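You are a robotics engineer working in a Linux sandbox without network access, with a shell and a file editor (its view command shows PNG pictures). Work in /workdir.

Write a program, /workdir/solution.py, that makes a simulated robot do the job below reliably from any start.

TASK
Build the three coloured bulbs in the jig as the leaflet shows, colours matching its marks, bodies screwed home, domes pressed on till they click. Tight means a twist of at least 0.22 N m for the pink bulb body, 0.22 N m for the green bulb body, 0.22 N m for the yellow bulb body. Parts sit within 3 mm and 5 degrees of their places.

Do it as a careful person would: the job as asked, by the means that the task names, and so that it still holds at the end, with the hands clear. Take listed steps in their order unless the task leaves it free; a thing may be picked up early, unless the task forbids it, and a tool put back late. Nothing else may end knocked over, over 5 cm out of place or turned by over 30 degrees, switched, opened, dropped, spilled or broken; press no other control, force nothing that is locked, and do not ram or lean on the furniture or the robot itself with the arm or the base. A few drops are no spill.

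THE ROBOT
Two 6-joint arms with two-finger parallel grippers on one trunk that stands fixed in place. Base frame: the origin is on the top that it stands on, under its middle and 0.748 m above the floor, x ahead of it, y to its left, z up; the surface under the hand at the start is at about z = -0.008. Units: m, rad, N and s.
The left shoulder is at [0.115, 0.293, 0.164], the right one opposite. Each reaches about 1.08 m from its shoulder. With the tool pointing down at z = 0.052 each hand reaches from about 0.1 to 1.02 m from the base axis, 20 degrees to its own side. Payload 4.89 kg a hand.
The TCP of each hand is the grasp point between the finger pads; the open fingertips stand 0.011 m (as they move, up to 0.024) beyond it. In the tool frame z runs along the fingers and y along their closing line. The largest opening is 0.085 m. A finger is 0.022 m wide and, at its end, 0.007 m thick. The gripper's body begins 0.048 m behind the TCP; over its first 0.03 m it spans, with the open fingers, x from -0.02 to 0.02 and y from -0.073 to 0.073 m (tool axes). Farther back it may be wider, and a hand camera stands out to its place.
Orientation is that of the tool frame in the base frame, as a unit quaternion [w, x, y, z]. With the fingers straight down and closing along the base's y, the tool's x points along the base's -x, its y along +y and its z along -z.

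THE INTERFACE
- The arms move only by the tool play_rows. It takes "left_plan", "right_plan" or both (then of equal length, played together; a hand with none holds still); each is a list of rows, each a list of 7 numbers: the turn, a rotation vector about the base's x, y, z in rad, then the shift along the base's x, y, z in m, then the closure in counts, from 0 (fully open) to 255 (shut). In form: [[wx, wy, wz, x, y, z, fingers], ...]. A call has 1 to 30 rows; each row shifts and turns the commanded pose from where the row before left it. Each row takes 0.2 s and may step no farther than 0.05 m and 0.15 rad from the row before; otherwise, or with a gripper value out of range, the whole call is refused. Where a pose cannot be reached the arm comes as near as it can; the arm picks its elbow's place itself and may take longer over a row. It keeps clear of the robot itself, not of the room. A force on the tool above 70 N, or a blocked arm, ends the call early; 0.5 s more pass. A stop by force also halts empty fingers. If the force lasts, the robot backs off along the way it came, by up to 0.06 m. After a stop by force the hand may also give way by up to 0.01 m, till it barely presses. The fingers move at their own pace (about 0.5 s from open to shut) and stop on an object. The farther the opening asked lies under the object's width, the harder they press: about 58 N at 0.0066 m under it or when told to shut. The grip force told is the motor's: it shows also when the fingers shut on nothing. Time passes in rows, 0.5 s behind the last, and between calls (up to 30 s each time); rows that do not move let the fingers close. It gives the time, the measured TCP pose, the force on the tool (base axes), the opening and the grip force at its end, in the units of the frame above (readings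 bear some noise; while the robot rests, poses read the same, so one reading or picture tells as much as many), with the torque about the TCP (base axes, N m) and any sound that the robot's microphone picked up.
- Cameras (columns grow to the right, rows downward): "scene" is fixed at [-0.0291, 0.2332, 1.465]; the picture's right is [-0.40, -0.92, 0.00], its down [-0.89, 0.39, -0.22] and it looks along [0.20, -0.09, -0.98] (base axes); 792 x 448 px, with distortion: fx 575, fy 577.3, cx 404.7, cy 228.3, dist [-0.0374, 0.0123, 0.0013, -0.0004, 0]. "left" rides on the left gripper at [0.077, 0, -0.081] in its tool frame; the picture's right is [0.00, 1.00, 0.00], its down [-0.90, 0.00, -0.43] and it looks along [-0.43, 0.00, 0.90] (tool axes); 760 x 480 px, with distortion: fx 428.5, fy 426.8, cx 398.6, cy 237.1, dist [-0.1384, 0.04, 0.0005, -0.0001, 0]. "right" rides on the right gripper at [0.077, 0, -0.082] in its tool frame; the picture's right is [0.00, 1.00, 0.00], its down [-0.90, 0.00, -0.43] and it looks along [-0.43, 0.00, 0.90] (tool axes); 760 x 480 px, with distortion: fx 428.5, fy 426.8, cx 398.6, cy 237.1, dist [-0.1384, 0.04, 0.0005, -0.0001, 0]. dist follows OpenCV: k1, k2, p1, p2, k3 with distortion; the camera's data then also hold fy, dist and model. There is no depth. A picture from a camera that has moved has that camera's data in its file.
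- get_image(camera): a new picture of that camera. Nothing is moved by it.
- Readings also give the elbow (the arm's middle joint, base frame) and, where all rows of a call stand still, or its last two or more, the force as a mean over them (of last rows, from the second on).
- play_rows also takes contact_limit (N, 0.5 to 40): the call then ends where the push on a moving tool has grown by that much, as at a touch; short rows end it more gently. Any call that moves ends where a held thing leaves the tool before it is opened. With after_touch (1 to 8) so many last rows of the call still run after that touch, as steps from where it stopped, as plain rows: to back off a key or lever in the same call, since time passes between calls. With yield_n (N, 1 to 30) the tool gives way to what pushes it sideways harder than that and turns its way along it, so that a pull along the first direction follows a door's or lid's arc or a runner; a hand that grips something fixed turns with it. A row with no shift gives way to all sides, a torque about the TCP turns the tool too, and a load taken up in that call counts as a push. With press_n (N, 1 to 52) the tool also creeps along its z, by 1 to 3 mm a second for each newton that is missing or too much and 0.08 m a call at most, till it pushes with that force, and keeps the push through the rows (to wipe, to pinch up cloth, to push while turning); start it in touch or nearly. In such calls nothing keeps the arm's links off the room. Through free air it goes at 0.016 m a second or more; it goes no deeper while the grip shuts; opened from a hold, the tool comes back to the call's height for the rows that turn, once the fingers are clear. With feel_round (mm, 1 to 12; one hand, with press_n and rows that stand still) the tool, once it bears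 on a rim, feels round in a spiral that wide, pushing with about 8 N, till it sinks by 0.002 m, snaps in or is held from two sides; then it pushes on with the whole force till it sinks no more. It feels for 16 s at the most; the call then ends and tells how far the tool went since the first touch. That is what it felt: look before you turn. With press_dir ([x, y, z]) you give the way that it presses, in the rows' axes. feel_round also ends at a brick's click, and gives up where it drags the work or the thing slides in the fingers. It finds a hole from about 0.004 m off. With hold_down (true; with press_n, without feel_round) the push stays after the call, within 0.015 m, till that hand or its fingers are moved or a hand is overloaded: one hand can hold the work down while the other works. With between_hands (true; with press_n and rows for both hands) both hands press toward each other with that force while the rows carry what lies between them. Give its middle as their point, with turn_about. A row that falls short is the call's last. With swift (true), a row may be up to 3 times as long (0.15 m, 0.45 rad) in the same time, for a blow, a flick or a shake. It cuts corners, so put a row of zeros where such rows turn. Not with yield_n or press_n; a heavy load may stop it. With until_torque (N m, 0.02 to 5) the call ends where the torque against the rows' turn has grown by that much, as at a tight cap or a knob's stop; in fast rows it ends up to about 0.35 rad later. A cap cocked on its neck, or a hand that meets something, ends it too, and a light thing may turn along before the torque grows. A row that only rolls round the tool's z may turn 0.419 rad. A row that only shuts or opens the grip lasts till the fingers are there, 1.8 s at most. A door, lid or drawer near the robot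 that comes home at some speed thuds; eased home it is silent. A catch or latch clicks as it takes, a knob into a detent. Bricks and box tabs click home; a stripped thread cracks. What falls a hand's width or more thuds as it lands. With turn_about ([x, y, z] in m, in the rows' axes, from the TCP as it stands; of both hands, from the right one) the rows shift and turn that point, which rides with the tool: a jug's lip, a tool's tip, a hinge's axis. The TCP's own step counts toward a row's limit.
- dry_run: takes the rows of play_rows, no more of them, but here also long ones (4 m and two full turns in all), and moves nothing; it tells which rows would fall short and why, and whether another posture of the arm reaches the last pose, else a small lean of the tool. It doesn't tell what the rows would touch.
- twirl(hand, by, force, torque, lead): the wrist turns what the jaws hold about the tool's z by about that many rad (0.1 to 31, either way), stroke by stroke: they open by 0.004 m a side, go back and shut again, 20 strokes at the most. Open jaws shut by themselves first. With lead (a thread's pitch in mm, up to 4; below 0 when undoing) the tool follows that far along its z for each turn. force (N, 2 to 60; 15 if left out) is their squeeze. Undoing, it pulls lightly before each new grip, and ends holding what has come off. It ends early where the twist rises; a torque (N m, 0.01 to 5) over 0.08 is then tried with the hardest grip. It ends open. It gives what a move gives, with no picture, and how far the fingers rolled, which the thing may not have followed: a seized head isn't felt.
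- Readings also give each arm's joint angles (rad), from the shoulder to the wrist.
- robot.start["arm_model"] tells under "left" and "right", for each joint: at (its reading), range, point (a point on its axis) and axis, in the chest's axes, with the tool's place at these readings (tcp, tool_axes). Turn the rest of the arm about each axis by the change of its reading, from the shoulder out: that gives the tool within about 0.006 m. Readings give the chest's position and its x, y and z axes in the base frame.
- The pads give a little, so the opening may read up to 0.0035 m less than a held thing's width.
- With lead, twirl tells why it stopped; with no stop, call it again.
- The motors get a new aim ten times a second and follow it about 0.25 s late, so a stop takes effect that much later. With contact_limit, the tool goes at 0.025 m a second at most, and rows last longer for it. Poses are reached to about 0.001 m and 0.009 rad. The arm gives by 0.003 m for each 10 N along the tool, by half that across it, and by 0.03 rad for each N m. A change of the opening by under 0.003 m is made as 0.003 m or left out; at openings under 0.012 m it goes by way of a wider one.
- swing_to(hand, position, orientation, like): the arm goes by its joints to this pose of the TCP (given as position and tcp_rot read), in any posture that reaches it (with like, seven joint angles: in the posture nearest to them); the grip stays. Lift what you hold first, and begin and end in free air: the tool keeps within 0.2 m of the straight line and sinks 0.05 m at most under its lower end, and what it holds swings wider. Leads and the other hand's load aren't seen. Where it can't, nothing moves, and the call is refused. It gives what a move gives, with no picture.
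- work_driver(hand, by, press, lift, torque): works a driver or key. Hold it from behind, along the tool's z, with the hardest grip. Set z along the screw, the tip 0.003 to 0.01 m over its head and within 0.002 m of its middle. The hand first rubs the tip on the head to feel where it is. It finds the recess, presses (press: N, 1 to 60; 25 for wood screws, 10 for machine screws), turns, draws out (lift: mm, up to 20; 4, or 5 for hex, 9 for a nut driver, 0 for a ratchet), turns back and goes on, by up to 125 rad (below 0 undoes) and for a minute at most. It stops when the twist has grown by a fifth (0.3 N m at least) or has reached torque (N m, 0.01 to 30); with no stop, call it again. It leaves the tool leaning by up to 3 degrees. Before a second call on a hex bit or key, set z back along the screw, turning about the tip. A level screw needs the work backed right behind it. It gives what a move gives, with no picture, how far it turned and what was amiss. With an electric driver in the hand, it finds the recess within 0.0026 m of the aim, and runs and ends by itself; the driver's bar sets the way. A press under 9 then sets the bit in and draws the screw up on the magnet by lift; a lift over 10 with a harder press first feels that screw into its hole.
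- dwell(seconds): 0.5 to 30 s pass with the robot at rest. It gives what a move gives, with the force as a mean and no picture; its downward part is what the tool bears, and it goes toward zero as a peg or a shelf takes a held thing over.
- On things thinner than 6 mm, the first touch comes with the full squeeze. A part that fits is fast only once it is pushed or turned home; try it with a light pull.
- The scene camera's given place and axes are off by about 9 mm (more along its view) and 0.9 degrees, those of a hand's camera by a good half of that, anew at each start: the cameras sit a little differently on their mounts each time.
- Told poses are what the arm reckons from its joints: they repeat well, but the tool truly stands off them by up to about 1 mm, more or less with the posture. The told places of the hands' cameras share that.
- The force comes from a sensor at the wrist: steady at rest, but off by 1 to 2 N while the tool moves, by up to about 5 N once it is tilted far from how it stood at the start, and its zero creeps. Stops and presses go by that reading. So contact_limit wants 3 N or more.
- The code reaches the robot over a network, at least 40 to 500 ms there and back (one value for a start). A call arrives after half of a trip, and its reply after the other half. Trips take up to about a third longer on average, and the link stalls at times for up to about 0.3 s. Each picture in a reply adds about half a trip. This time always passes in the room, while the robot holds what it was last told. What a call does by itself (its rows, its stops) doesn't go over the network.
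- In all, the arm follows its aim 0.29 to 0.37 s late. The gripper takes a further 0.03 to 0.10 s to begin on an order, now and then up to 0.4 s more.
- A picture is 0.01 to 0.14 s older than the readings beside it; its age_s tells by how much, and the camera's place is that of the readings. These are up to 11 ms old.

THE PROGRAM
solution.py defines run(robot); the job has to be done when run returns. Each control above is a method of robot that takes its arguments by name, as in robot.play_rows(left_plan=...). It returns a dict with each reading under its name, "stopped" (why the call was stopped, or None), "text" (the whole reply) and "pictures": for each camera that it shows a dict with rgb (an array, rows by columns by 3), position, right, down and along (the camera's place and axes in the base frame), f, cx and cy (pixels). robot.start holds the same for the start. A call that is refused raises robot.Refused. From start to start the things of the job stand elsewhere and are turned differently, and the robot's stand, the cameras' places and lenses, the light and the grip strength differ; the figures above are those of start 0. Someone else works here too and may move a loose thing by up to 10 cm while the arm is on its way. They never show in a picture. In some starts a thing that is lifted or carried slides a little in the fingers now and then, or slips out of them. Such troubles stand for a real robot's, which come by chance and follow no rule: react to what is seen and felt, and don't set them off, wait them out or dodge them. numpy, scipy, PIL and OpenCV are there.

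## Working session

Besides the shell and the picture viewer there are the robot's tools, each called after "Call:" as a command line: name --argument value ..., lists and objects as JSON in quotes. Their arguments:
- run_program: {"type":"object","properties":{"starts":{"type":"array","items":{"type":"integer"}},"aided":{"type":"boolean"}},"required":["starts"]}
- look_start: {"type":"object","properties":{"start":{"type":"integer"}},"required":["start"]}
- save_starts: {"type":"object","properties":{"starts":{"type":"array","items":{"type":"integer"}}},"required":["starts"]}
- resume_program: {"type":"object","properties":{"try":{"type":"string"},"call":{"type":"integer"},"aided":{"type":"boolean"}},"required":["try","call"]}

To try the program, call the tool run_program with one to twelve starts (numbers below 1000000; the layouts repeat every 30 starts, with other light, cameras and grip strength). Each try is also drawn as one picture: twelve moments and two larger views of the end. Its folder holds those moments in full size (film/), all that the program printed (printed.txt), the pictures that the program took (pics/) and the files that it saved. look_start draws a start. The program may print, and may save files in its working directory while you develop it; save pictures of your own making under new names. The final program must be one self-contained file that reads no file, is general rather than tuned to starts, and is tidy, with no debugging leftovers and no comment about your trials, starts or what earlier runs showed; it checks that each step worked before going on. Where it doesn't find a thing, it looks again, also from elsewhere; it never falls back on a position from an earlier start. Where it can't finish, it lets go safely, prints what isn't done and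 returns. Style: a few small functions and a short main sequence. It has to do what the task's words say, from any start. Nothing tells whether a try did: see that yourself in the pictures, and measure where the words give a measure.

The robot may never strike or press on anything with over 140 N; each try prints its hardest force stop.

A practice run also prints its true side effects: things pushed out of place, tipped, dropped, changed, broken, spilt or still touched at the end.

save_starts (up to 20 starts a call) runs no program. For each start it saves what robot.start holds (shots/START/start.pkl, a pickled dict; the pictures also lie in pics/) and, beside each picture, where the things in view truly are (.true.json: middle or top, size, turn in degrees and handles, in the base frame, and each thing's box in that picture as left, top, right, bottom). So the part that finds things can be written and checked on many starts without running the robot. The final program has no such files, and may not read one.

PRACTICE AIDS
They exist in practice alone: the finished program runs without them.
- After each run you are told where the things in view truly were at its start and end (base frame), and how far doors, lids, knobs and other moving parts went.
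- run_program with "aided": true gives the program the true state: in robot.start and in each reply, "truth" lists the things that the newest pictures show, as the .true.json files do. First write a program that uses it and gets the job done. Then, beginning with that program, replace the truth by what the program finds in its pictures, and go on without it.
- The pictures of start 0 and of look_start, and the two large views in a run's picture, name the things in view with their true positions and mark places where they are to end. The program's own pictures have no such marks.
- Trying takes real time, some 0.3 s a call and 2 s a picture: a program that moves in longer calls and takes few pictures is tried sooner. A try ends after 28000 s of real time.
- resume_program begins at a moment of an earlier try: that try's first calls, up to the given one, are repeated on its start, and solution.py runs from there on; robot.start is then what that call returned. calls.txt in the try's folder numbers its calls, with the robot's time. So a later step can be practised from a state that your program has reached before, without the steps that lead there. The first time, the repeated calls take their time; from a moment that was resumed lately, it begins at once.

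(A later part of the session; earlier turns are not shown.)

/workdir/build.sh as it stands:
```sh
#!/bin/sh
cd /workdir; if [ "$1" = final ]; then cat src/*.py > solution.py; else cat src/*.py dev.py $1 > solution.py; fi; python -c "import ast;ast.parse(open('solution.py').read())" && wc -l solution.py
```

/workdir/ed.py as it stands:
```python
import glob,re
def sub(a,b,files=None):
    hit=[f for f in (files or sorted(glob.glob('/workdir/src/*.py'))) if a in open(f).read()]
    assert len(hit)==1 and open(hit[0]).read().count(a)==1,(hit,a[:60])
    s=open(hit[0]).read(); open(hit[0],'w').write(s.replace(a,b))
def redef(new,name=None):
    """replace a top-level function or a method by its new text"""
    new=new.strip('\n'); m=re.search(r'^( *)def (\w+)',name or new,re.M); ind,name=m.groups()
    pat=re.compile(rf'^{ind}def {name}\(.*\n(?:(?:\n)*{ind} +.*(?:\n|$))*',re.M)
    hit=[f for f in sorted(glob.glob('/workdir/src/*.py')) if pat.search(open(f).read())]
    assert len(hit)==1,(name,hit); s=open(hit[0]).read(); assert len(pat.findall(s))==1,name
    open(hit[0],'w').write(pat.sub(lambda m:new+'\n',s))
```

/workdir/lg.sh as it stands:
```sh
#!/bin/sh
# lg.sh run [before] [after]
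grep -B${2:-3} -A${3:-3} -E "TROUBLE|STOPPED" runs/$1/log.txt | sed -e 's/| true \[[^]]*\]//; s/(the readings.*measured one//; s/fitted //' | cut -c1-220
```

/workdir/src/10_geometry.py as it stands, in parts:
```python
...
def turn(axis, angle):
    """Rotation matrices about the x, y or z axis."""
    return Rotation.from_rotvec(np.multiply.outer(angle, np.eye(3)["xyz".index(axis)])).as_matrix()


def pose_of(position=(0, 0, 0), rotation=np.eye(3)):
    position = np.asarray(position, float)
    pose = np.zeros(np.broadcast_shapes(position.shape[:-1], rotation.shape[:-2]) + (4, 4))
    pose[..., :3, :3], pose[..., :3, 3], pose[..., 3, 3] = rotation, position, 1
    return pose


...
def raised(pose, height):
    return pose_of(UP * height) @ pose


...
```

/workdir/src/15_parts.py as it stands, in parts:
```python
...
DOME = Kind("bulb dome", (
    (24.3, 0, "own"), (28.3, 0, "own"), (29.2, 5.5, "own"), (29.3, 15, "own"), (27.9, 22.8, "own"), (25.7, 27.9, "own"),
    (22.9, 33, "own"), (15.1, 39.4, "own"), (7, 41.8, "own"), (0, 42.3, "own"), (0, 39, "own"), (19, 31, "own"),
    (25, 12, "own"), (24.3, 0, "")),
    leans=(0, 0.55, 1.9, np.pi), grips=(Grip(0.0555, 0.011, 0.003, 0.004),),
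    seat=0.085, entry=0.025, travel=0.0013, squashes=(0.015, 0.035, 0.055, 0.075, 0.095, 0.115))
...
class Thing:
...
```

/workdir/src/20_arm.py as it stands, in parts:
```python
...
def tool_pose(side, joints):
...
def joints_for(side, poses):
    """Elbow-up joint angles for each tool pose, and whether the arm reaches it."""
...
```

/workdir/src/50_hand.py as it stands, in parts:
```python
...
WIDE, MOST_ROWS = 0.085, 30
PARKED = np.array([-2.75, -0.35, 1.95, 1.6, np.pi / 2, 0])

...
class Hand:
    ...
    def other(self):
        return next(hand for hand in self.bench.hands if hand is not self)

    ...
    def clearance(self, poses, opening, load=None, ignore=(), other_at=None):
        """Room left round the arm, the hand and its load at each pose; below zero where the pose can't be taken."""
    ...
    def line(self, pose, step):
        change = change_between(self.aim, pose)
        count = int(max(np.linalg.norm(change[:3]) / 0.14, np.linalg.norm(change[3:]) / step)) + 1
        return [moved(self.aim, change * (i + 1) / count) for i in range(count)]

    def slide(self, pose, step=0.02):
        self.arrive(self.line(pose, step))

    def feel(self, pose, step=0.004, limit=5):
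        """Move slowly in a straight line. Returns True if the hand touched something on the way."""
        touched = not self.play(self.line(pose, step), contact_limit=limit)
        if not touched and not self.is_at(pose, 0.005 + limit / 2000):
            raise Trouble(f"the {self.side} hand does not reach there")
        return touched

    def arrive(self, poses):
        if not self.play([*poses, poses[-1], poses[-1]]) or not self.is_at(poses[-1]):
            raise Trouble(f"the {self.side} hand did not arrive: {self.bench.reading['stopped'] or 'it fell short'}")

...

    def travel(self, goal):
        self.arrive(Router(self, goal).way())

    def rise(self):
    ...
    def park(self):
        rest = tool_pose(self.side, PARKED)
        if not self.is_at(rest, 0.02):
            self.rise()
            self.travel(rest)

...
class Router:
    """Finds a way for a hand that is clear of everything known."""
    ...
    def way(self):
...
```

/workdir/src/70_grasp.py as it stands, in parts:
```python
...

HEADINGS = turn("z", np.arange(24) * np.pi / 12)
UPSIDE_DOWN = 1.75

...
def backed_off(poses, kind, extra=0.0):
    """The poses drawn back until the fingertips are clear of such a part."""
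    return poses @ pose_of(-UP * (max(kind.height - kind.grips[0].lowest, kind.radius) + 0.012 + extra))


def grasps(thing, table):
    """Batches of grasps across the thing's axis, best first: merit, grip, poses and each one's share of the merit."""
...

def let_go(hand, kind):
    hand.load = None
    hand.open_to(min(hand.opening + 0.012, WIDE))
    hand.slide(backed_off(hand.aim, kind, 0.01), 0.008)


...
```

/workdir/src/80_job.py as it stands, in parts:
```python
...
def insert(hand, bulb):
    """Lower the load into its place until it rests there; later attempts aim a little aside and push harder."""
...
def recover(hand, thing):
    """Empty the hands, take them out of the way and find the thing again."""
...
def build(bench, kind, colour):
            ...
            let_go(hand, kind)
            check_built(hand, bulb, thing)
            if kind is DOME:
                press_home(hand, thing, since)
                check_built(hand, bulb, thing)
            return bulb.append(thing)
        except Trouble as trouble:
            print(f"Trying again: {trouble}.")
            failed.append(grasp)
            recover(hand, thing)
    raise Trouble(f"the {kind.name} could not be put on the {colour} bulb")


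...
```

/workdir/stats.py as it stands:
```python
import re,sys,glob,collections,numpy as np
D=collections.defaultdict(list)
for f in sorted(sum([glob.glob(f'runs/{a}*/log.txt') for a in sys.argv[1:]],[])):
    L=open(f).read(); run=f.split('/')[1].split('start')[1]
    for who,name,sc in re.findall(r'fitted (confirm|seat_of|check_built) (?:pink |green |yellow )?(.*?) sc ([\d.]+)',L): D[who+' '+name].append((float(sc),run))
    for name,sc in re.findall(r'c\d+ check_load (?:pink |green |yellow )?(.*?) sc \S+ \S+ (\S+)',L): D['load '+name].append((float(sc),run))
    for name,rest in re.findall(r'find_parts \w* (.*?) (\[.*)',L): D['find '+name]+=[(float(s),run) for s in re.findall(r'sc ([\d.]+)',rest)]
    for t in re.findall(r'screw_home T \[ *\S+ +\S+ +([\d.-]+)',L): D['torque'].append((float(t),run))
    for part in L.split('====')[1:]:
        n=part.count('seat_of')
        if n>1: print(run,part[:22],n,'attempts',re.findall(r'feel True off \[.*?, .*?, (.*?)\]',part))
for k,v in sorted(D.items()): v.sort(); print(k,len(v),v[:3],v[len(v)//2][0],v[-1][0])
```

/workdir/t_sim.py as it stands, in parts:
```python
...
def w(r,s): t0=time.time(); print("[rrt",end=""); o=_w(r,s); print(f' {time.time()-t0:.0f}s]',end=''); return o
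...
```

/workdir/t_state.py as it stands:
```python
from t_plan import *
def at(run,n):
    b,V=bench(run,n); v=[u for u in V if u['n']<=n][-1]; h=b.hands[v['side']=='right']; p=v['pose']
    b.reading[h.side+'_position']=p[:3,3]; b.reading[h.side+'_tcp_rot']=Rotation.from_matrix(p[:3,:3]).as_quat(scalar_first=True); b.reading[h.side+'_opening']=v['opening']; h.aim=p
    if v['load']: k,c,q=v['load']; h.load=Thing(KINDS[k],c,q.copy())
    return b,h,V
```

```bash
cd /workdir && python - 040 < stats.py; tail -22 runs/040_start121/log.txt | cut -c1-230; grep find_parts runs/040_start121/log.txt | cut -c1-200 | head -24; ./lg.sh 040_start12 26 8 | grep -v "feel False" | cut -c1-150
```

```text
12  heat sink [0.286 0.42 6 attempts ['9.1', '10.4', '10.7', '11.6', '12.4', '13.0', '2.2']
check_built bulb body 24 [(0.7, '121'), (0.76, '247'), (0.76, '266')] 0.84 0.88
check_built bulb dome 46 [(0.87, '291'), (0.87, '291'), (0.88, '12')] 0.89 0.9
check_built bulb driver 24 [(0.79, '266'), (0.79, '266'), (0.81, '121')] 0.84 0.86
check_built heat sink 24 [(0.1, '121'), (0.18, '121'), (0.56, '266')] 0.64 0.8
check_built light disc 24 [(0.77, '247'), (0.78, '12'), (0.78, '247')] 0.85 0.9
confirm bulb body 57 [(0.04, '243'), (0.74, '291'), (0.75, '121')] 0.82 0.88
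confirm bulb dome 47 [(0.07, '121'), (0.49, '247'), (0.64, '247')] 0.9 0.9
confirm bulb driver 50 [(0.77, '281'), (0.79, '247'), (0.8, '247')] 0.85 0.87
confirm heat sink 57 [(0.07, '266'), (0.71, '121'), (0.75, '121')] 0.84 0.89
confirm light disc 53 [(0.0, '291'), (0.79, '121'), (0.81, '12')] 0.87 0.91
find bulb body 25 [(0.62, '121'), (0.68, '266'), (0.69, '12')] 0.74 0.9
find bulb dome 24 [(0.7, '281'), (0.73, '281'), (0.76, '243')] 0.86 0.96
find bulb driver 25 [(0.54, '281'), (0.66, '266'), (0.67, '247')] 0.83 0.92
find heat sink 25 [(0.52, '266'), (0.58, '281'), (0.61, '121')] 0.67 0.8
find light disc 25 [(0.61, '281'), (0.64, '12'), (0.66, '121')] 0.82 0.93
load bulb body 32 [(0.58, '121'), (0.61, '247'), (0.63, '247')] 0.69 0.79
load bulb dome 23 [(0.72, '266'), (0.76, '266'), (0.78, '247')] 0.81 0.85
load bulb driver 26 [(0.65, '121'), (0.65, '121'), (0.66, '121')] 0.78 0.8
load heat sink 38 [(0.56, '121'), (0.57, '121'), (0.69, '12')] 0.79 0.81
load light disc 28 [(0.6, '291'), (0.62, '266'), (0.63, '12')] 0.69 0.86
seat_of bulb body 101 [(0.73, '121'), (0.73, '291'), (0.75, '121')] 0.82 0.88
seat_of socket 24 [(0.66, '247'), (0.72, '247'), (0.72, '291')] 0.79 0.88
torque 24 [(0.4, '291'), (0.43, '121'), (0.43, '291')] 0.52 0.84
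 1204.7 c1068 fitted check_built pink bulb dome sc 0.89 d [-0.1, 0.3, -0.5] lean 0.1 | true [0.314, 0.099, 0.102] tilt 0 err [0.5, 0.5, -0.8]
 1204.7 c1068 plan_grasp ==== green bulb dome [ 0.389 -0.203  0.018] right tilt 0 open 0.077
 1211.2 c1074 fitted confirm green bulb dome sc 0.90 d [0.1, 1.2, -0.0] lean 0.0 | true [0.389, -0.202, 0.018] tilt 0 err [0.1, -0.3, -0.1]
 1216.2 c1078 feel False off [0.5, -0.2, 1.0] F [ 0.  -0.6  1.1]
 1216.2 c1079 fitted confirm green bulb dome sc 0.87 d [0.1, -0.1, -0.0] lean 0.0 | true [0.389, -0.202, 0.018] tilt 0 err [0.2, -0.4, -0.1]
 1219.8 c1083 close_on 0.054 15.5
 1222.1 c1086 feel False off [-0.1, -0.3, -0.2] F [ 0.3 -0.3  0.4]
 1226.0 c1090 check_load green bulb dome sc 0.77 0.80 0.81 lean 2.6 0.0536 11.3 | true [0.321, 0.009, 0.146] tilt 1 err [0.2, -0.5, -0.3]
 1226.0 c1090 fitted seat_of green bulb body sc 0.82 d [0.3, -0.4, -0.0] lean 0.0 | true [0.312, -0.001, 0.05] tilt 0 err [0.1, -0.1, -0.5]
 1233.8 c1094 feel False off [0.0, 0.7, 0.2] F [ 0.3 -0.7  1.4]
 1236.2 c1096 feel True off [0.4, 0.7, 6.1] F [-0.2 -0.7  2.7]
 1240.5 c1101 fitted check_built green bulb dome sc 0.90 d [1.0, 0.4, 0.6] lean 0.5 | true [0.312, -0.001, 0.103] tilt 0 err [0.8, 0.7, -0.7]
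 1246.7 c1107 feel True off [0.5, -0.3, 6.8] F [-0.7 -0.3  2.2]
 1250.1 c1113 HEARD heard: snap 4
 1257.2 c1120 fitted check_built green bulb dome sc 0.88 d [0.9, 0.1, -0.4] lean 0.2 | true [0.312, -0.001, 0.102] tilt 0 err [0.7, 0.4, -0.8]
 1257.2 c1120 plan_grasp ==== yellow bulb dome [ 0.322 -0.442  0.018] left tilt 0 open 0.077
 1288.0 c1135 fitted confirm yellow bulb dome sc 0.07 d [1.9, 1.8, 0.0] lean 0.0 | true [0.357, -0.392, 0.018] tilt 0 err [-33.5, -48.0, -0.1]
 1288.0 c1135 TROUBLE in take_hold : the yellow bulb dome is not where it was [] [([0.321, -0.442, 0.077], 0.0784, 0.1)]
 1292.7 c1139 TROUBLE in winding_route : the left arm finds no clear way [] [([0.321, -0.44, 0.138], 0.0853, 0.1)]
 1292.7 c1139 TROUBLE in winding_route : the left arm finds no clear way [] [([0.321, -0.44, 0.138], 0.0853, 0.1)]
 1292.7 c1139 TROUBLE in winding_route : the left arm finds no clear way [] [([0.321, -0.44, 0.138], 0.0853, 0.1)]
 1292.7 c1139 END
  185.9 c143 find_parts pink bulb dome [ 0.589 -0.288  0.018] 0 sc 0.94
  185.9 c143 find_parts green bulb dome [ 0.389 -0.203  0.017] 0 sc 0.84
  185.9 c143 find_parts yellow bulb dome [ 0.322 -0.442  0.018] 0 sc 0.80
  185.9 c143 find_parts pink light disc [ 0.218 -0.051  0.004] 0 sc 0.68
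  185.9 c143 find_parts green light disc [ 0.475 -0.217  0.003] 0 sc 0.88
  185.9 c143 find_parts yellow light disc [ 0.169 -0.356  0.003] 0 sc 0.66
  185.9 c143 find_parts pink bulb body [0.362 0.189 0.027] 0 sc 0.62
  185.9 c143 find_parts green bulb body [ 0.133 -0.009  0.028] 0 sc 0.72
  185.9 c143 find_parts yellow bulb body [ 0.475 -0.027  0.028] 0 sc 0.72
  185.9 c143 find_parts  bulb driver [0.165 0.089 0.024] 0 sc 0.87 [0.446 0.191 0.023] 0 sc 0.82 [0.531 0.182 0.022] 0 sc 0.79
  185.9 c143 find_parts  heat sink [0.216 0.162 0.004] 0 sc 0.74 [0.528 0.117 0.004] 0 sc 0.67 [0.258 0.255 0.004] 2 sc 0.61
  907.3 c818 close_on 0.044 32.8
  916.6 c825 check_load heat sink sc 0.16 0.80 0.80 lean 0.3 0.0436 31.2  tilt 0 err [0.6, 1.1, -0.5]
  916.6 c825 seat_of yellow bulb body sc 0.81 d [-0.3, 0.5, 0.0] lean 0.0  tilt 0 err [0.1, 1.2, -1.2]
  924.1 c831 feel True off [-0.4, -0.3, 9.1] F [-0.3 -0.2  0.4]
  928.2 c836 check_load heat sink sc 0.80 0.80 0.80 lean 0.2 0.0436 31.1  tilt 0 err [0.3, 1.0, -0.5]
  928.2 c836 seat_of yellow bulb body sc 0.82 d [-0.6, 0.4, 0.0] lean 0.0  tilt 0 err [-0.2, 1.1, -1.2]
  935.6 c842 feel True off [0.6, 0.2, 10.4] F [-0.4  0.   0.6]
  939.7 c847 check_load heat sink sc 0.79 0.79 0.80 lean 0.2 0.0436 31.0  tilt 0 err [0.1, 0.3, 0.1]
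  939.7 c847 seat_of yellow bulb body sc 0.82 d [-0.4, 0.3, 0.0] lean 0.0  tilt 0 err [-0.0, 1.0, -1.2]
  947.3 c853 feel True off [0.0, 0.1, 10.7] F [-0.1 -0.4  1.1]
  951.4 c858 check_load heat sink sc 0.78 0.79 0.79 lean 0.4 0.0436 31.4  tilt 0 err [0.6, 1.0, -0.3]
  951.4 c858 seat_of yellow bulb body sc 0.81 d [-0.4, 0.4, 0.0] lean 0.0  tilt 0 err [-0.0, 1.1, -1.2]
  959.0 c864 feel True off [-0.1, 0.1, 11.6] F [ 0.  -0.1  0.9]
  963.2 c869 check_load heat sink sc 0.78 0.78 0.79 lean 0.2 0.0436 30.5  tilt 0 err [0.4, 1.0, 0.0]
  963.2 c869 seat_of yellow bulb body sc 0.81 d [-0.4, 0.3, 0.0] lean 0.0  tilt 0 err [-0.1, 1.0, -1.2]
  970.6 c875 feel True off [0.3, 0.8, 12.4] F [ 1.  -0.1  0.1]
  974.7 c880 check_load heat sink sc 0.80 0.80 0.81 lean 0.4 0.0436 31.1  tilt 0 err [0.5, 1.1, -0.7]
  974.7 c880 seat_of yellow bulb body sc 0.83 d [-0.2, 0.2, 0.0] lean 0.0  tilt 0 err [0.2, 0.9, -1.2]
  982.6 c886 feel True off [0.2, 0.6, 13.0] F [-0.4  0.   1.2]
  986.7 c890 TROUBLE in insert : the heat sink does not go in [] [([0.282, -0.028, 0.144], 0.0436, 31.6)]
  986.7 c891 check_load heat sink sc 0.77 0.78 0.78 lean 0.2 0.0436 31.6  tilt 0 err [0.2, 0.2, -0.6]
  991.4 c895 check_load heat sink sc 0.72 0.72 0.72 lean 0.4 0.0436 31.5  tilt 0 err [0.9, 0.3, 0.2]
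  998.7 c901 feel True off [0.3, 0.6, 2.2] F [-0.4  0.1  0.4]
 1002.4 c905 plan_grasp ==== heat sink [ 0.38  -0.18   0.001] right tilt 0 open 0.068
 1006.4 c911 confirm heat sink sc 0.88 d [0.2, 0.5, 0.0] lean 0.0  tilt 0 err [0.2, 0.5, -0.4]
 1010.5 c916 confirm heat sink sc 0.84 d [0.6, 0.3, 0.0] lean 0.0  tilt 0 err [0.8, 0.8, -0.4]
```

```bash
cd /workdir && cat > tmp/x.py <<'E'
import sys; sys.path.insert(0,'/workdir')
from t_state import *
b,h,V=at('040_start121',10**6)
p,o=V[-1]['last']['hands']['left']
print(V[-1]['last']['hands']['right'][0][:3,3], tool_pose('right',PARKED)[:3,3])
b.reading['left_position']=p[:3,3]; b.reading['left_tcp_rot']=Rotation.from_matrix(p[:3,:3]).as_quat(scalar_first=True); b.reading['left_opening']=o; h.aim=p
P=np.array([raised(p,d) for d in(-.11,-.06,-.03,0,.01,.03,.06,.1)])
print(joints_for('left',P)); print(h.clearance(P,o,other_at=h.other.pose))
t=Thing(DOME,'yellow',pose_of([.322,-.442,b.table]))
for merit,grip,poses,shares in list(grasps(t,b.table))[:1]:
    for u in b.hands: print(u.side,u.clearance(poses,.077),u.clearance(backed_off(poses,DOME),.077))
E
python - < tmp/x.py
```

```text
[-0.2079 -0.6765  0.3093] [-0.2088 -0.6759  0.3095]
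(array([[1.1271, 1.2147, 0.4631, 1.6811, 1.5731, 0.0798],
       [1.1271, 1.1999, 0.3652, 1.5684, 1.5731, 0.0798],
       [1.1271, 1.2113, 0.2657, 1.4802, 1.5731, 0.0798],
       [1.1271, 1.303 , 0.    , 1.3063, 1.5731, 0.0798],
       [1.1271, 1.2912, 0.    , 1.2945, 1.5731, 0.0798],
       [1.1271, 1.2679, 0.    , 1.2712, 1.5731, 0.0798],
       [1.1271, 1.2336, 0.    , 1.2369, 1.5731, 0.0798],
       [1.1271, 1.1892, 0.    , 1.1925, 1.5731, 0.0798]]), array([ True,  True, False, False, False, False, False, False]))
[ 0.033   0.0242 -1.     -1.     -1.     -1.     -1.     -1.    ]
left [ 0.027   0.0265  0.0266  0.0266  0.0307  0.0345  0.0345 -1.     -1.      0.0345  0.0345  0.0345  0.0345  0.0345  0.0345  0.0345  0.0345  0.0345  0.0345  0.0345  0.0345
  0.0345  0.0333  0.0304] [ 0.0229  0.022   0.0221  0.0224  0.0257  0.0257  0.0257 -1.     -1.      0.0257  0.0257  0.0257  0.0257  0.0257  0.0257  0.0257  0.0257  0.0257  0.0257  0.0257  0.0257
  0.0257  0.0257  0.0257]
right [ 0.004  0.004  0.004  0.004  0.004  0.004  0.004  0.004  0.004 -1.    -1.     0.004  0.004  0.004  0.004  0.004  0.004  0.004  0.004  0.004  0.004  0.004  0.004  0.004] [ 0.0367  0.0396  0.0396  0.0396  0.0396  0.0396  0.0396  0.0396  0.0396 -1.     -1.      0.0396  0.0396  0.0396  0.0396  0.0396  0.0396  0.0396  0.0396  0.0396  0.0302
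  0.0271  0.027   0.0325]
```

```bash
cd /workdir && cat > tmp/x.py <<'E'
import sys; sys.path.insert(0,'/workdir')
from ed import *
sub('''    def travel(self, goal):
        self.arrive(Router(self, goal).way())
''','''    def regain_range(self):
        """Where the arm has strayed out of its working range, step aside into it."""
        if not joints_for(self.side, self.aim[None])[1][0]:
            poses = pose_of(HEADINGS[:, :, 0] * 0.03) @ self.aim
            room = self.clearance(poses, self.opening, self.load, other_at=self.other.pose)
            if room.max() > 0:
                self.feel(poses[np.argmax(room + np.roll(room, 2) / 3 + np.roll(room, -2) / 3)])

    def travel(self, goal):
        self.regain_range()
        self.arrive(Router(self, goal).way())
''')
sub('''HEADINGS = turn("z", np.arange(24) * np.pi / 12)
''','')
sub('''PARKED = np.array(''','''HEADINGS = turn("z", np.arange(24) * np.pi / 12)
PARKED = np.array(''')
sub('''    hand.slide(backed_off(hand.aim, kind, 0.01), 0.008)
''','''    way = np.array(hand.line(backed_off(hand.aim, kind, 0.01), 0.008))
    hand.arrive([hand.aim, *way[np.cumprod(joints_for(hand.side, way)[1], dtype=bool)]])
''')
sub('''def let_go(hand, kind):
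''','''def let_go(hand, kind):
    """Open the fingers and draw them back, as far as the arm's range allows."""
''')
sub('''            failed.append(grasp)
            recover(hand, thing)''','''            failed.append(grasp)
            with suppress(Trouble):
                recover(hand, thing)''')
E
python - < tmp/x.py; cat > tmp/x.py <<'E'
import sys; sys.path.insert(0,'/workdir')
from t_state import *
b,h,V=at('040_start121',10**6)
p,o=V[-1]['last']['hands']['left']
def put(p):
    b.reading['left_position']=p[:3,3]; b.reading['left_tcp_rot']=Rotation.from_matrix(p[:3,:3]).as_quat(scalar_first=True); b.reading['left_opening']=o; h.aim=p
h.feel=lambda p:(put(p),print('feel',p[:3,3],joints_for('left',p[None])))
h.arrive=lambda w:(put(w[-1]),print('arrive',len(w),w[-1][:3,3]))
put(p); h.park()
h.open_to=lambda w:None
put(raised(p,-.061)); let_go(h,DOME); h.park()
E
python - < tmp/x.py; cat t_sim.py | head -60; cat t_mc.py
```

```text
feel [ 0.3289 -0.4111  0.1383] (array([[1.1045, 1.059 , 0.491 , 1.5534, 1.573 , 0.0573]]), array([ True]))
arrive 59 [-0.2088  0.6759  0.3095]
arrive 3 [ 0.321  -0.4401  0.0926]
arrive 60 [-0.2088  0.6759  0.3095]
"""kinematic dry run of the building stage: python t_sim.py run seed..."""
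from t_plan import *
import lab,io,contextlib
class F(Fake):
    def play_rows(s,**k):
        r=Fake.play_rows(s,**k); r.update(stopped=None,text='snap')
        for side in ('left','right'):
            if side+'_plan' in k: s.st[side+'_opening']=r[side+'_opening']=.085*(1-k[side+'_plan'][-1][6]/255)+s.sq.get(side,0)
        return r
def close_on(h,g): h.grip=g; h.open_to(g.width)
def insert(h,bulb):
    carry_to(h,bulb); h.slide(poses_over(h,bulb[0].pose[:3,3]+UP*h.load.kind.seat,np.eye(3)))
def built(h,bulb,t): t.pose=raised(h.bench.seat(bulb,t.kind),-t.kind.travel)
def search(b,t,p):
    b.look_round(p); b.loose.append(replace(t,pose=resting(t.kind,np.array([*p[:2],0,1.2*(t.kind is BODY),1.]),b.table)))
def rec(h,t): raise
_fs=free_spot; _w=Router.winding_route
def fs(h,a): r=_fs(h,a); print(f'[down {h.load.name} g{h.grip.width} rel{np.degrees(np.arccos(-h.load.pose[2,2])):.0f} lean{r[1]}]',end=''); return r
def w(r,s): t0=time.time(); print("[rrt",end=""); o=_w(r,s); print(f' {time.time()-t0:.0f}s]',end=''); return o
Hand.close_on=close_on; Hand.look=lambda h:type('v',(),dict(locate=lambda s,p:(0,0,1)))(); Bench.search=search; Router.winding_route=w
lab.insert=insert; lab.check_built=built; lab.recover=rec; lab.free_spot=fs
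lab.confirm=lab.check_load=lab.screw_home=lab.press_home=lambda *a:None
def sim(run,seed,flip=0):
    V=pickle.load(open(f'runs/{run}/views.pkl','rb')); n=next((v['n'] for v in V if len(v['things'])==15),10**6)
    f=F(0); f.sq={}
    for s in('left','right'):
        p=tool_pose(s,PARKED); f.st[s+'_position']=p[:3,3]; f.st[s+'_tcp_rot']=Rotation.from_matrix(p[:3,:3]).as_quat(scalar_first=True)
    f.start=dict(f.st); b=Bench(f); restore(b,V,n); rng=np.random.default_rng(seed); t0=time.time(); print(run,seed,end=' ')
    for t in b.loose if seed else []:
        for _ in range(50):
            p=t.middle[:2]+rng.uniform(-.08,.08,2); u=replace(t,pose=resting(t.kind,np.array([*p,0,rng.choice(t.kind.leans) if rng.random()<flip else 0,rng.uniform(-3,3)]),b.table))
            if lean(u.pose)<.1: u.pose=pose_of(u.pose[:3,3])
            if min(distance_to(s,u.hull()).min() for s in b.solids([t]))>.008 and np.hypot(p[0]-.06,abs(p[1])-.42)>.125: t.pose=u.pose; break
    for kind in STAGES:
        lying=[t.colour for t in b.loose if t.kind is kind and lean(t.pose)>.1]
        for c in sorted(COLOURS,key=lambda c:c not in lying):
            t=choose(b,kind,c)
            try: build(b,kind,c)
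            except Trouble as e: print('FAIL',e,t.name,t.middle,round(float(lean(t.pose)),1)); return b
    for h in b.hands: h.park()
    print('ok rows',f.rows,'%.0fs'%(time.time()-t0))
if __name__=='__main__':
    for run in sys.argv[1].split(','):
        for seed in sys.argv[3:]: sim(run,int(seed),float(sys.argv[2]))
from t_plan import *
rng=np.random.default_rng(int(sys.argv[1])); N=bad=0; t0=time.time()
runs=sorted(f.split('/')[1] for f in glob.glob('runs/02[1278]*/views.pkl'))
while time.time()-t0<500:
    run=rng.choice(runs); V=pickle.load(open(f'runs/{run}/views.pkl','rb')); n=next((v['n'] for v in V if len(v['things'])==15),None)
    if n is None or n>300: continue
    b,V=bench(run,n)
    for kind in STAGES:
        for c in COLOURS:
            t=min((t for t in b.loose if t.kind is kind and t.colour in (c,"")),key=lambda t:np.linalg.norm(t.middle-b.bulbs[c][0].middle))
            for _ in range(30):
                u=replace(t,pose=pose_of(swept(np.array([rng.uniform(.04,.1),0]),rng.uniform(0,6.3)))@t.pose)
                if min(distance_to(s,u.hull()).min() for s in b.solids([t]))>.005 and np.hypot(u.middle[0]-.06,abs(u.middle[1])-.42)>.08+kind.radius: t.pose=u.pose; break
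            b.extent=np.maximum(b.extent,FAR_CORNERS[:,:3,0]@t.middle); N+=1
            if not plan_grasp(b,t,[]):
                keep=b.loose; b.loose=[t]; alone=plan_grasp(b,t,[]); b.loose=keep; bad+=not alone
                print(run,t.name,t.middle.round(3),'lean %.1f'%lean(t.pose),'alone ok' if alone else 'BAD','column gap %.3f'%(np.hypot(t.middle[0]-.06,abs(t.middle[1])-.42)-.075-kind.radius),'mast/leaflet/jig',[round(float(distance_to(s,t.hull()).min()),3) for s in (MAST[0],b.fixed[0],b.fixed[1])],flush=True)
            b.loose.remove(t); t.pose=raised(b.seat(b.bulbs[c],kind),-kind.travel); b.bulbs[c].append(t)
print(N,bad)
```

```bash
cd /workdir && cat > tmp/x.py <<'E'
import sys; sys.path.insert(0,'/workdir')
from ed import *
sub('''poses[np.argmax(room + np.roll(room, 2) / 3 + np.roll(room, -2) / 3)]''','''poses[np.argmax(3 * room + np.roll(room, 2) + np.roll(room, -2))]''')
sub('''step aside into it."""''','''step aside to where there is most room."""''')
E
python - < tmp/x.py; ./build.sh final; cp -r src tmp/src_041; awk 'length>120' solution.py
```

```text
1592 solution.py
```

Call:
run_program --starts '[128,129,130,131,132,133,134,135]' --aided false

```text
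start 128: the program ran to its end; ended at 1593 s after 1228 calls; force stops 0; side effects: none; picture: runs/041_start128/film.png
truly, at the start (base frame, m): bulb driver middle [0.381, 0.032, 0.02], turned 82.0 degrees; heat sink middle [0.481, 0.066, 0.001], turned -133.0 degrees; pink light disc middle [0.139, -0.559, 0.0], turned -152.0 degrees; bulb driver middle [0.185, -0.046, 0.02], turned -175.0 degrees; heat sink middle [0.075, 0.091, 0.001], turned -98.0 degrees; green light disc middle [0.197, -0.343, 0.0], turned -143.0 degrees; bulb driver middle [0.129, 0.135, 0.02], turned 18.0 degrees; heat sink middle [0.178, 0.305, 0.001], turned 90.0 degrees; yellow light disc middle [0.405, -0.547, 0.0], turned 172.0 degrees; pink bulb body middle [0.515, -0.183, 0.025], turned 175.0 degrees; pink bulb dome middle [0.204, -0.474, 0.015], turned -153.0 degrees; green bulb body middle [0.169, -0.24, 0.025], turned -98.0 degrees; green bulb dome middle [0.358, -0.435, 0.015], turned 67.0 degrees; yellow bulb body middle [0.244, 0.098, 0.025], turned -134.0 degrees; yellow bulb dome middle [0.459, -0.373, 0.015], turned -68.0 degrees; leaflet middle [0.702, -0.113, 0.126], turned -93.0 degrees
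truly, at the end (base frame, m): bulb driver middle [0.307, -0.037, 0.068], turned 67.0 degrees; heat sink middle [0.306, -0.037, 0.079], turned -148.0 degrees; pink light disc middle [0.307, -0.037, 0.093], turned -121.0 degrees; bulb driver middle [0.306, -0.137, 0.068], turned 170.0 degrees; heat sink middle [0.306, -0.136, 0.079], turned -68.0 degrees; green light disc middle [0.306, -0.137, 0.093], turned -82.0 degrees; heat sink middle [0.304, -0.237, 0.079], turned 0.0 degrees; pink bulb body middle [0.306, -0.037, 0.047], turned 24.0 degrees; pink bulb dome middle [0.306, -0.037, 0.099], turned -33.0 degrees; green bulb body middle [0.305, -0.137, 0.047], turned 97.0 degrees; green bulb dome middle [0.305, -0.137, 0.099], turned 127.0 degrees; yellow bulb body middle [0.304, -0.237, 0.047], turned 31.0 degrees; yellow bulb dome middle [0.304, -0.237, 0.099], turned -38.0 degrees
Trying again: the pink light disc is not where it was.
The pink bulb is built.
The green bulb is built.
The yellow bulb is built.

start 129: the program ran to its end; ended at 1473 s after 1207 calls; force stops 0; side effects: none; picture: runs/041_start129/film.png
truly, at the start (base frame, m): bulb driver middle [0.258, -0.2, 0.019], turned -90.0 degrees; heat sink middle [0.139, -0.031, 0.0], turned 101.0 degrees; pink light disc middle [0.431, -0.478, -0.002], turned 12.0 degrees; bulb driver middle [0.463, 0.269, 0.019], turned 75.0 degrees; heat sink middle [0.128, 0.227, 0.0], turned 165.0 degrees; green light disc middle [0.239, -0.147, -0.002], turned 30.0 degrees; bulb driver middle [0.423, 0.373, 0.019], turned 150.0 degrees; heat sink middle [0.347, 0.201, 0.0], turned -165.0 degrees; yellow light disc middle [0.535, -0.266, -0.002], turned 32.0 degrees; pink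 bulb body middle [0.414, -0.338, 0.023], turned 156.0 degrees; pink bulb dome middle [0.578, -0.437, 0.013], turned -118.0 degrees; green bulb body middle [0.386, -0.097, 0.016], turned 99.0 degrees; green bulb dome middle [0.2, -0.287, 0.013], turned 136.0 degrees; yellow bulb body middle [0.279, 0.138, 0.023], turned -165.0 degrees; flex spool middle [0.847, -0.563, 0.022], turned -38.0 degrees; leaflet middle [0.675, -0.027, 0.125], turned -75.0 degrees
truly, at the end (base frame, m): heat sink middle [0.34, -0.177, 0.078], turned 105.0 degrees; bulb driver middle [0.34, -0.177, 0.067], turned 75.0 degrees; yellow light disc middle [0.34, -0.177, 0.091], turned 46.0 degrees; pink bulb body middle [0.305, 0.02, 0.045], turned 36.0 degrees; pink bulb dome middle [0.305, 0.02, 0.097], turned -58.0 degrees; green bulb body middle [0.322, -0.078, 0.045], turned 173.0 degrees; green bulb dome middle [0.322, -0.078, 0.097], turned -179.0 degrees; yellow bulb body middle [0.34, -0.177, 0.045], turned -16.0 degrees; yellow bulb dome middle [0.34, -0.177, 0.097], turned 71.0 degrees
Trying again: the heat sink is not where it was.
The pink bulb is built.
The green bulb is built.
The yellow bulb is built.

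start 130: the program ran to its end; ended at 1380 s after 1150 calls; force stops 0; side effects: none; picture: runs/041_start130/film.png
truly, at the start (base frame, m): bulb driver middle [0.207, 0.31, 0.026], turned 121.0 degrees; heat sink middle [0.2, 0.227, 0.007], turned -7.0 degrees; bulb driver middle [0.546, 0.248, 0.026], turned 101.0 degrees; heat sink middle [0.413, 0.473, 0.007], turned -132.0 degrees; bulb driver middle [0.24, 0.108, 0.026], turned 9.0 degrees; heat sink middle [0.466, 0.33, 0.007], turned 107.0 degrees; pink bulb body middle [0.31, 0.375, 0.031], turned -128.0 degrees; pink bulb dome middle [0.43, -0.117, 0.021], turned 33.0 degrees; green bulb body middle [0.255, -0.052, 0.031], turned -93.0 degrees; green bulb dome middle [0.256, -0.394, 0.021], turned 150.0 degrees; yellow bulb body middle [0.541, 0.458, 0.031], turned 129.0 degrees; yellow bulb dome middle [0.156, 0.063, 0.021], turned 126.0 degrees; leaflet middle [0.675, 0.099, 0.132], turned -112.0 degrees
truly, at the end (base frame, m): pink bulb body middle [0.336, 0.225, 0.053], turned 37.0 degrees; pink bulb dome middle [0.336, 0.225, 0.105], turned 64.0 degrees; green bulb body middle [0.313, 0.128, 0.053], turned 101.0 degrees; green bulb dome middle [0.313, 0.128, 0.105], turned -180.0 degrees; yellow bulb body middle [0.289, 0.031, 0.053], turned -115.0 degrees; yellow bulb dome middle [0.289, 0.031, 0.105], turned 125.0 degrees
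The pink bulb is built.
The green bulb is built.
The yellow bulb is built.

start 131: the program ran to its end; ended at 1707 s after 1176 calls; force stops 0; side effects: none; picture: runs/041_start131/film.png
truly, at the start (base frame, m): bulb driver middle [0.26, 0.266, 0.026], turned 137.0 degrees; heat sink middle [0.533, 0.109, 0.007], turned 94.0 degrees; bulb driver middle [0.262, 0.59, 0.026], turned 133.0 degrees; heat sink middle [0.477, 0.262, 0.007], turned 103.0 degrees; bulb driver middle [0.392, 0.318, 0.026], turned -60.0 degrees; heat sink middle [0.4, 0.434, 0.007], turned 67.0 degrees; yellow light disc middle [0.337, -0.348, 0.005], turned -151.0 degrees; pink bulb body middle [0.377, 0.161, 0.024], turned 81.0 degrees; pink bulb dome middle [0.451, -0.132, 0.02], turned 122.0 degrees; green bulb body middle [0.45, -0.28, 0.03], turned 64.0 degrees; yellow bulb body middle [0.226, 0.196, 0.03], turned -149.0 degrees; yellow bulb dome middle [0.282, -0.16, 0.02], turned 42.0 degrees; leaflet middle [0.685, 0.012, 0.132], turned -97.0 degrees
truly, at the end (base frame, m): bulb driver middle [0.285, 0.015, 0.074], turned 13.0 degrees; heat sink middle [0.284, 0.016, 0.085], turned -8.0 degrees; yellow light disc middle [0.284, 0.015, 0.098], turned -90.0 degrees; pink bulb body middle [0.331, 0.21, 0.052], turned -115.0 degrees; pink bulb dome middle [0.331, 0.21, 0.105], turned 165.0 degrees; green bulb body middle [0.308, 0.113, 0.052], turned -70.0 degrees; green bulb dome middle [0.308, 0.113, 0.105], turned -149.0 degrees; yellow bulb body middle [0.284, 0.015, 0.052], turned 16.0 degrees; yellow bulb dome middle [0.284, 0.015, 0.105], turned 59.0 degrees
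The pink bulb is built.
The green bulb is built.
The yellow bulb is built.

start 132: the program ran to its end; ended at 1391 s after 1065 calls; force stops 0; side effects: none; picture: runs/041_start132/film.png
truly, at the start (base frame, m): bulb driver middle [0.426, 0.206, 0.02], turned 33.0 degrees; heat sink middle [0.627, 0.208, 0.001], turned -156.0 degrees; pink light disc middle [0.172, -0.202, 0.0], turned -58.0 degrees; bulb driver middle [0.499, 0.068, 0.02], turned 159.0 degrees; heat sink middle [0.285, 0.425, 0.001], turned -117.0 degrees; green light disc middle [0.27, -0.159, 0.0], turned -61.0 degrees; bulb driver middle [0.125, 0.189, 0.02], turned -173.0 degrees; heat sink middle [0.413, 0.337, 0.001], turned -65.0 degrees; yellow light disc middle [0.203, -0.376, 0.0], turned 39.0 degrees; pink bulb body middle [0.178, 0.123, 0.025], turned -150.0 degrees; pink bulb dome middle [0.095, -0.118, 0.015], turned -29.0 degrees; green bulb body middle [0.381, -0.149, 0.025], turned 26.0 degrees; green bulb dome middle [0.108, -0.288, 0.015], turned -18.0 degrees; yellow bulb body middle [0.315, 0.304, 0.025], turned -51.0 degrees; yellow bulb dome middle [0.165, 0.003, 0.015], turned 153.0 degrees; leaflet middle [0.639, -0.073, 0.126], turned -100.0 degrees
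truly, at the end (base frame, m): pink bulb body middle [0.316, 0.159, 0.047], turned 45.0 degrees; pink bulb dome middle [0.316, 0.159, 0.099], turned -29.0 degrees; green bulb body middle [0.295, 0.061, 0.047], turned -124.0 degrees; green bulb dome middle [0.295, 0.061, 0.099], turned 27.0 degrees; yellow bulb body middle [0.274, -0.037, 0.047], turned 84.0 degrees; yellow bulb dome middle [0.274, -0.037, 0.099], turned 168.0 degrees
The pink bulb is built.
The green bulb is built.
The yellow bulb is built.

start 133: the program ran to its end; ended at 1398 s after 1175 calls; force stops 0; side effects: none; picture: runs/041_start133/film.png
truly, at the start (base frame, m): bulb driver middle [0.37, 0.247, 0.02], turned 131.0 degrees; heat sink middle [0.179, 0.32, 0.001], turned -163.0 degrees; pink light disc middle [0.295, -0.192, 0.0], turned 34.0 degrees; bulb driver middle [0.158, 0.002, 0.02], turned 78.0 degrees; heat sink middle [0.132, 0.104, 0.001], turned 104.0 degrees; green light disc middle [0.164, -0.284, 0.0], turned 125.0 degrees; bulb driver middle [0.397, 0.353, 0.02], turned -128.0 degrees; heat sink middle [0.077, 0.292, 0.001], turned -97.0 degrees; yellow light disc middle [0.496, -0.318, 0.0], turned -51.0 degrees; pink bulb body middle [0.043, 0.139, 0.025], turned -87.0 degrees; pink bulb dome middle [0.196, -0.419, 0.015], turned 27.0 degrees; green bulb body middle [0.215, 0.217, 0.025], turned -19.0 degrees; green bulb dome middle [0.48, 0.039, 0.015], turned -173.0 degrees; yellow bulb body middle [0.406, 0.15, 0.025], turned 50.0 degrees; yellow bulb dome middle [0.427, -0.161, 0.015], turned 85.0 degrees; leaflet middle [0.656, 0.018, 0.126], turned -76.0 degrees
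truly, at the end (base frame, m): bulb driver middle [0.279, -0.07, 0.068], turned 172.0 degrees; heat sink middle [0.279, -0.07, 0.079], turned -171.0 degrees; yellow light disc middle [0.279, -0.069, 0.093], turned -7.0 degrees; pink bulb body middle [0.238, 0.127, 0.047], turned 123.0 degrees; pink bulb dome middle [0.238, 0.127, 0.099], turned 90.0 degrees; green bulb body middle [0.258, 0.029, 0.047], turned 146.0 degrees; green bulb dome middle [0.258, 0.029, 0.099], turned 172.0 degrees; yellow bulb body middle [0.278, -0.069, 0.047], turned -160.0 degrees; yellow bulb dome middle [0.278, -0.069, 0.099], turned 116.0 degrees
The pink bulb is built.
The green bulb is built.
The yellow bulb is built.

start 134: the program ran to its end; ended at 1344 s after 1180 calls; force stops 0; side effects: none; picture: runs/041_start134/film.png
truly, at the start (base frame, m): bulb driver middle [0.13, -0.106, 0.026], turned 114.0 degrees; heat sink middle [0.147, -0.03, 0.007], turned -46.0 degrees; pink light disc middle [0.198, -0.105, 0.005], turned 157.0 degrees; bulb driver middle [0.422, 0.142, 0.026], turned 152.0 degrees; heat sink middle [0.231, 0.403, 0.007], turned 47.0 degrees; green light disc middle [0.518, 0.003, 0.005], turned -162.0 degrees; bulb driver middle [0.164, 0.321, 0.026], turned -93.0 degrees; heat sink middle [0.598, 0.198, 0.007], turned -78.0 degrees; yellow light disc middle [0.386, -0.384, 0.005], turned 98.0 degrees; pink bulb body middle [0.249, -0.009, 0.03], turned 60.0 degrees; pink bulb dome middle [0.415, -0.265, 0.02], turned 82.0 degrees; green bulb body middle [0.515, 0.126, 0.03], turned 2.0 degrees; green bulb dome middle [0.304, -0.408, 0.02], turned -151.0 degrees; yellow bulb body middle [0.278, 0.25, 0.03], turned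 21.0 degrees; yellow bulb dome middle [0.039, -0.146, 0.02], turned -15.0 degrees; leaflet middle [0.685, -0.077, 0.132], turned -99.0 degrees
truly, at the end (base frame, m): heat sink middle [0.314, -0.132, 0.085], turned 17.0 degrees; yellow light disc middle [0.315, -0.132, 0.098], turned 143.0 degrees; pink bulb body middle [0.317, 0.068, 0.052], turned -105.0 degrees; pink bulb dome middle [0.317, 0.068, 0.104], turned 126.0 degrees; green bulb body middle [0.316, -0.032, 0.052], turned 152.0 degrees; green bulb dome middle [0.316, -0.032, 0.104], turned -137.0 degrees; yellow bulb body middle [0.315, -0.132, 0.052], turned 156.0 degrees; yellow bulb dome middle [0.315, -0.132, 0.104], turned -45.0 degrees
Trying again: the heat sink is not where it was.
The pink bulb is built.
The green bulb is built.
The yellow bulb is built.

start 135: the program ran to its end; ended at 1515 s after 1159 calls; force stops 0; side effects: none; picture: runs/041_start135/film.png
truly, at the start (base frame, m): bulb driver middle [0.229, 0.153, 0.019], turned 65.0 degrees; heat sink middle [0.156, 0.029, 0.0], turned -146.0 degrees; bulb driver middle [0.466, 0.239, 0.019], turned -167.0 degrees; heat sink middle [0.509, 0.024, 0.0], turned -85.0 degrees; green light disc middle [0.505, -0.285, -0.002], turned -89.0 degrees; heat sink middle [0.144, 0.156, 0.0], turned -49.0 degrees; yellow light disc middle [0.173, -0.253, -0.002], turned -74.0 degrees; pink bulb body middle [0.299, 0.107, 0.023], turned 133.0 degrees; pink bulb dome middle [0.374, -0.348, 0.013], turned -1.0 degrees; green bulb body middle [0.344, -0.109, 0.017], turned 95.0 degrees; green bulb dome middle [0.059, -0.247, 0.013], turned -142.0 degrees; yellow bulb body middle [0.243, 0.233, 0.023],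 turned 116.0 degrees; yellow bulb dome middle [0.15, -0.117, 0.013], turned 47.0 degrees; leaflet middle [0.67, -0.155, 0.125], turned -90.0 degrees
truly, at the end (base frame, m): bulb driver middle [0.283, -0.185, 0.067], turned -54.0 degrees; heat sink middle [0.283, -0.185, 0.078], turned -64.0 degrees; yellow light disc middle [0.283, -0.185, 0.091], turned -59.0 degrees; pink bulb body middle [0.277, 0.014, 0.045], turned -62.0 degrees; pink bulb dome middle [0.277, 0.014, 0.098], turned 59.0 degrees; green bulb body middle [0.28, -0.086, 0.045], turned -78.0 degrees; green bulb dome middle [0.28, -0.086, 0.098], turned -113.0 degrees; yellow bulb body middle [0.283, -0.186, 0.045], turned -109.0 degrees; yellow bulb dome middle [0.283, -0.186, 0.098], turned 17.0 degrees
The pink bulb is built.
The green bulb is built.
The yellow bulb is built.
```

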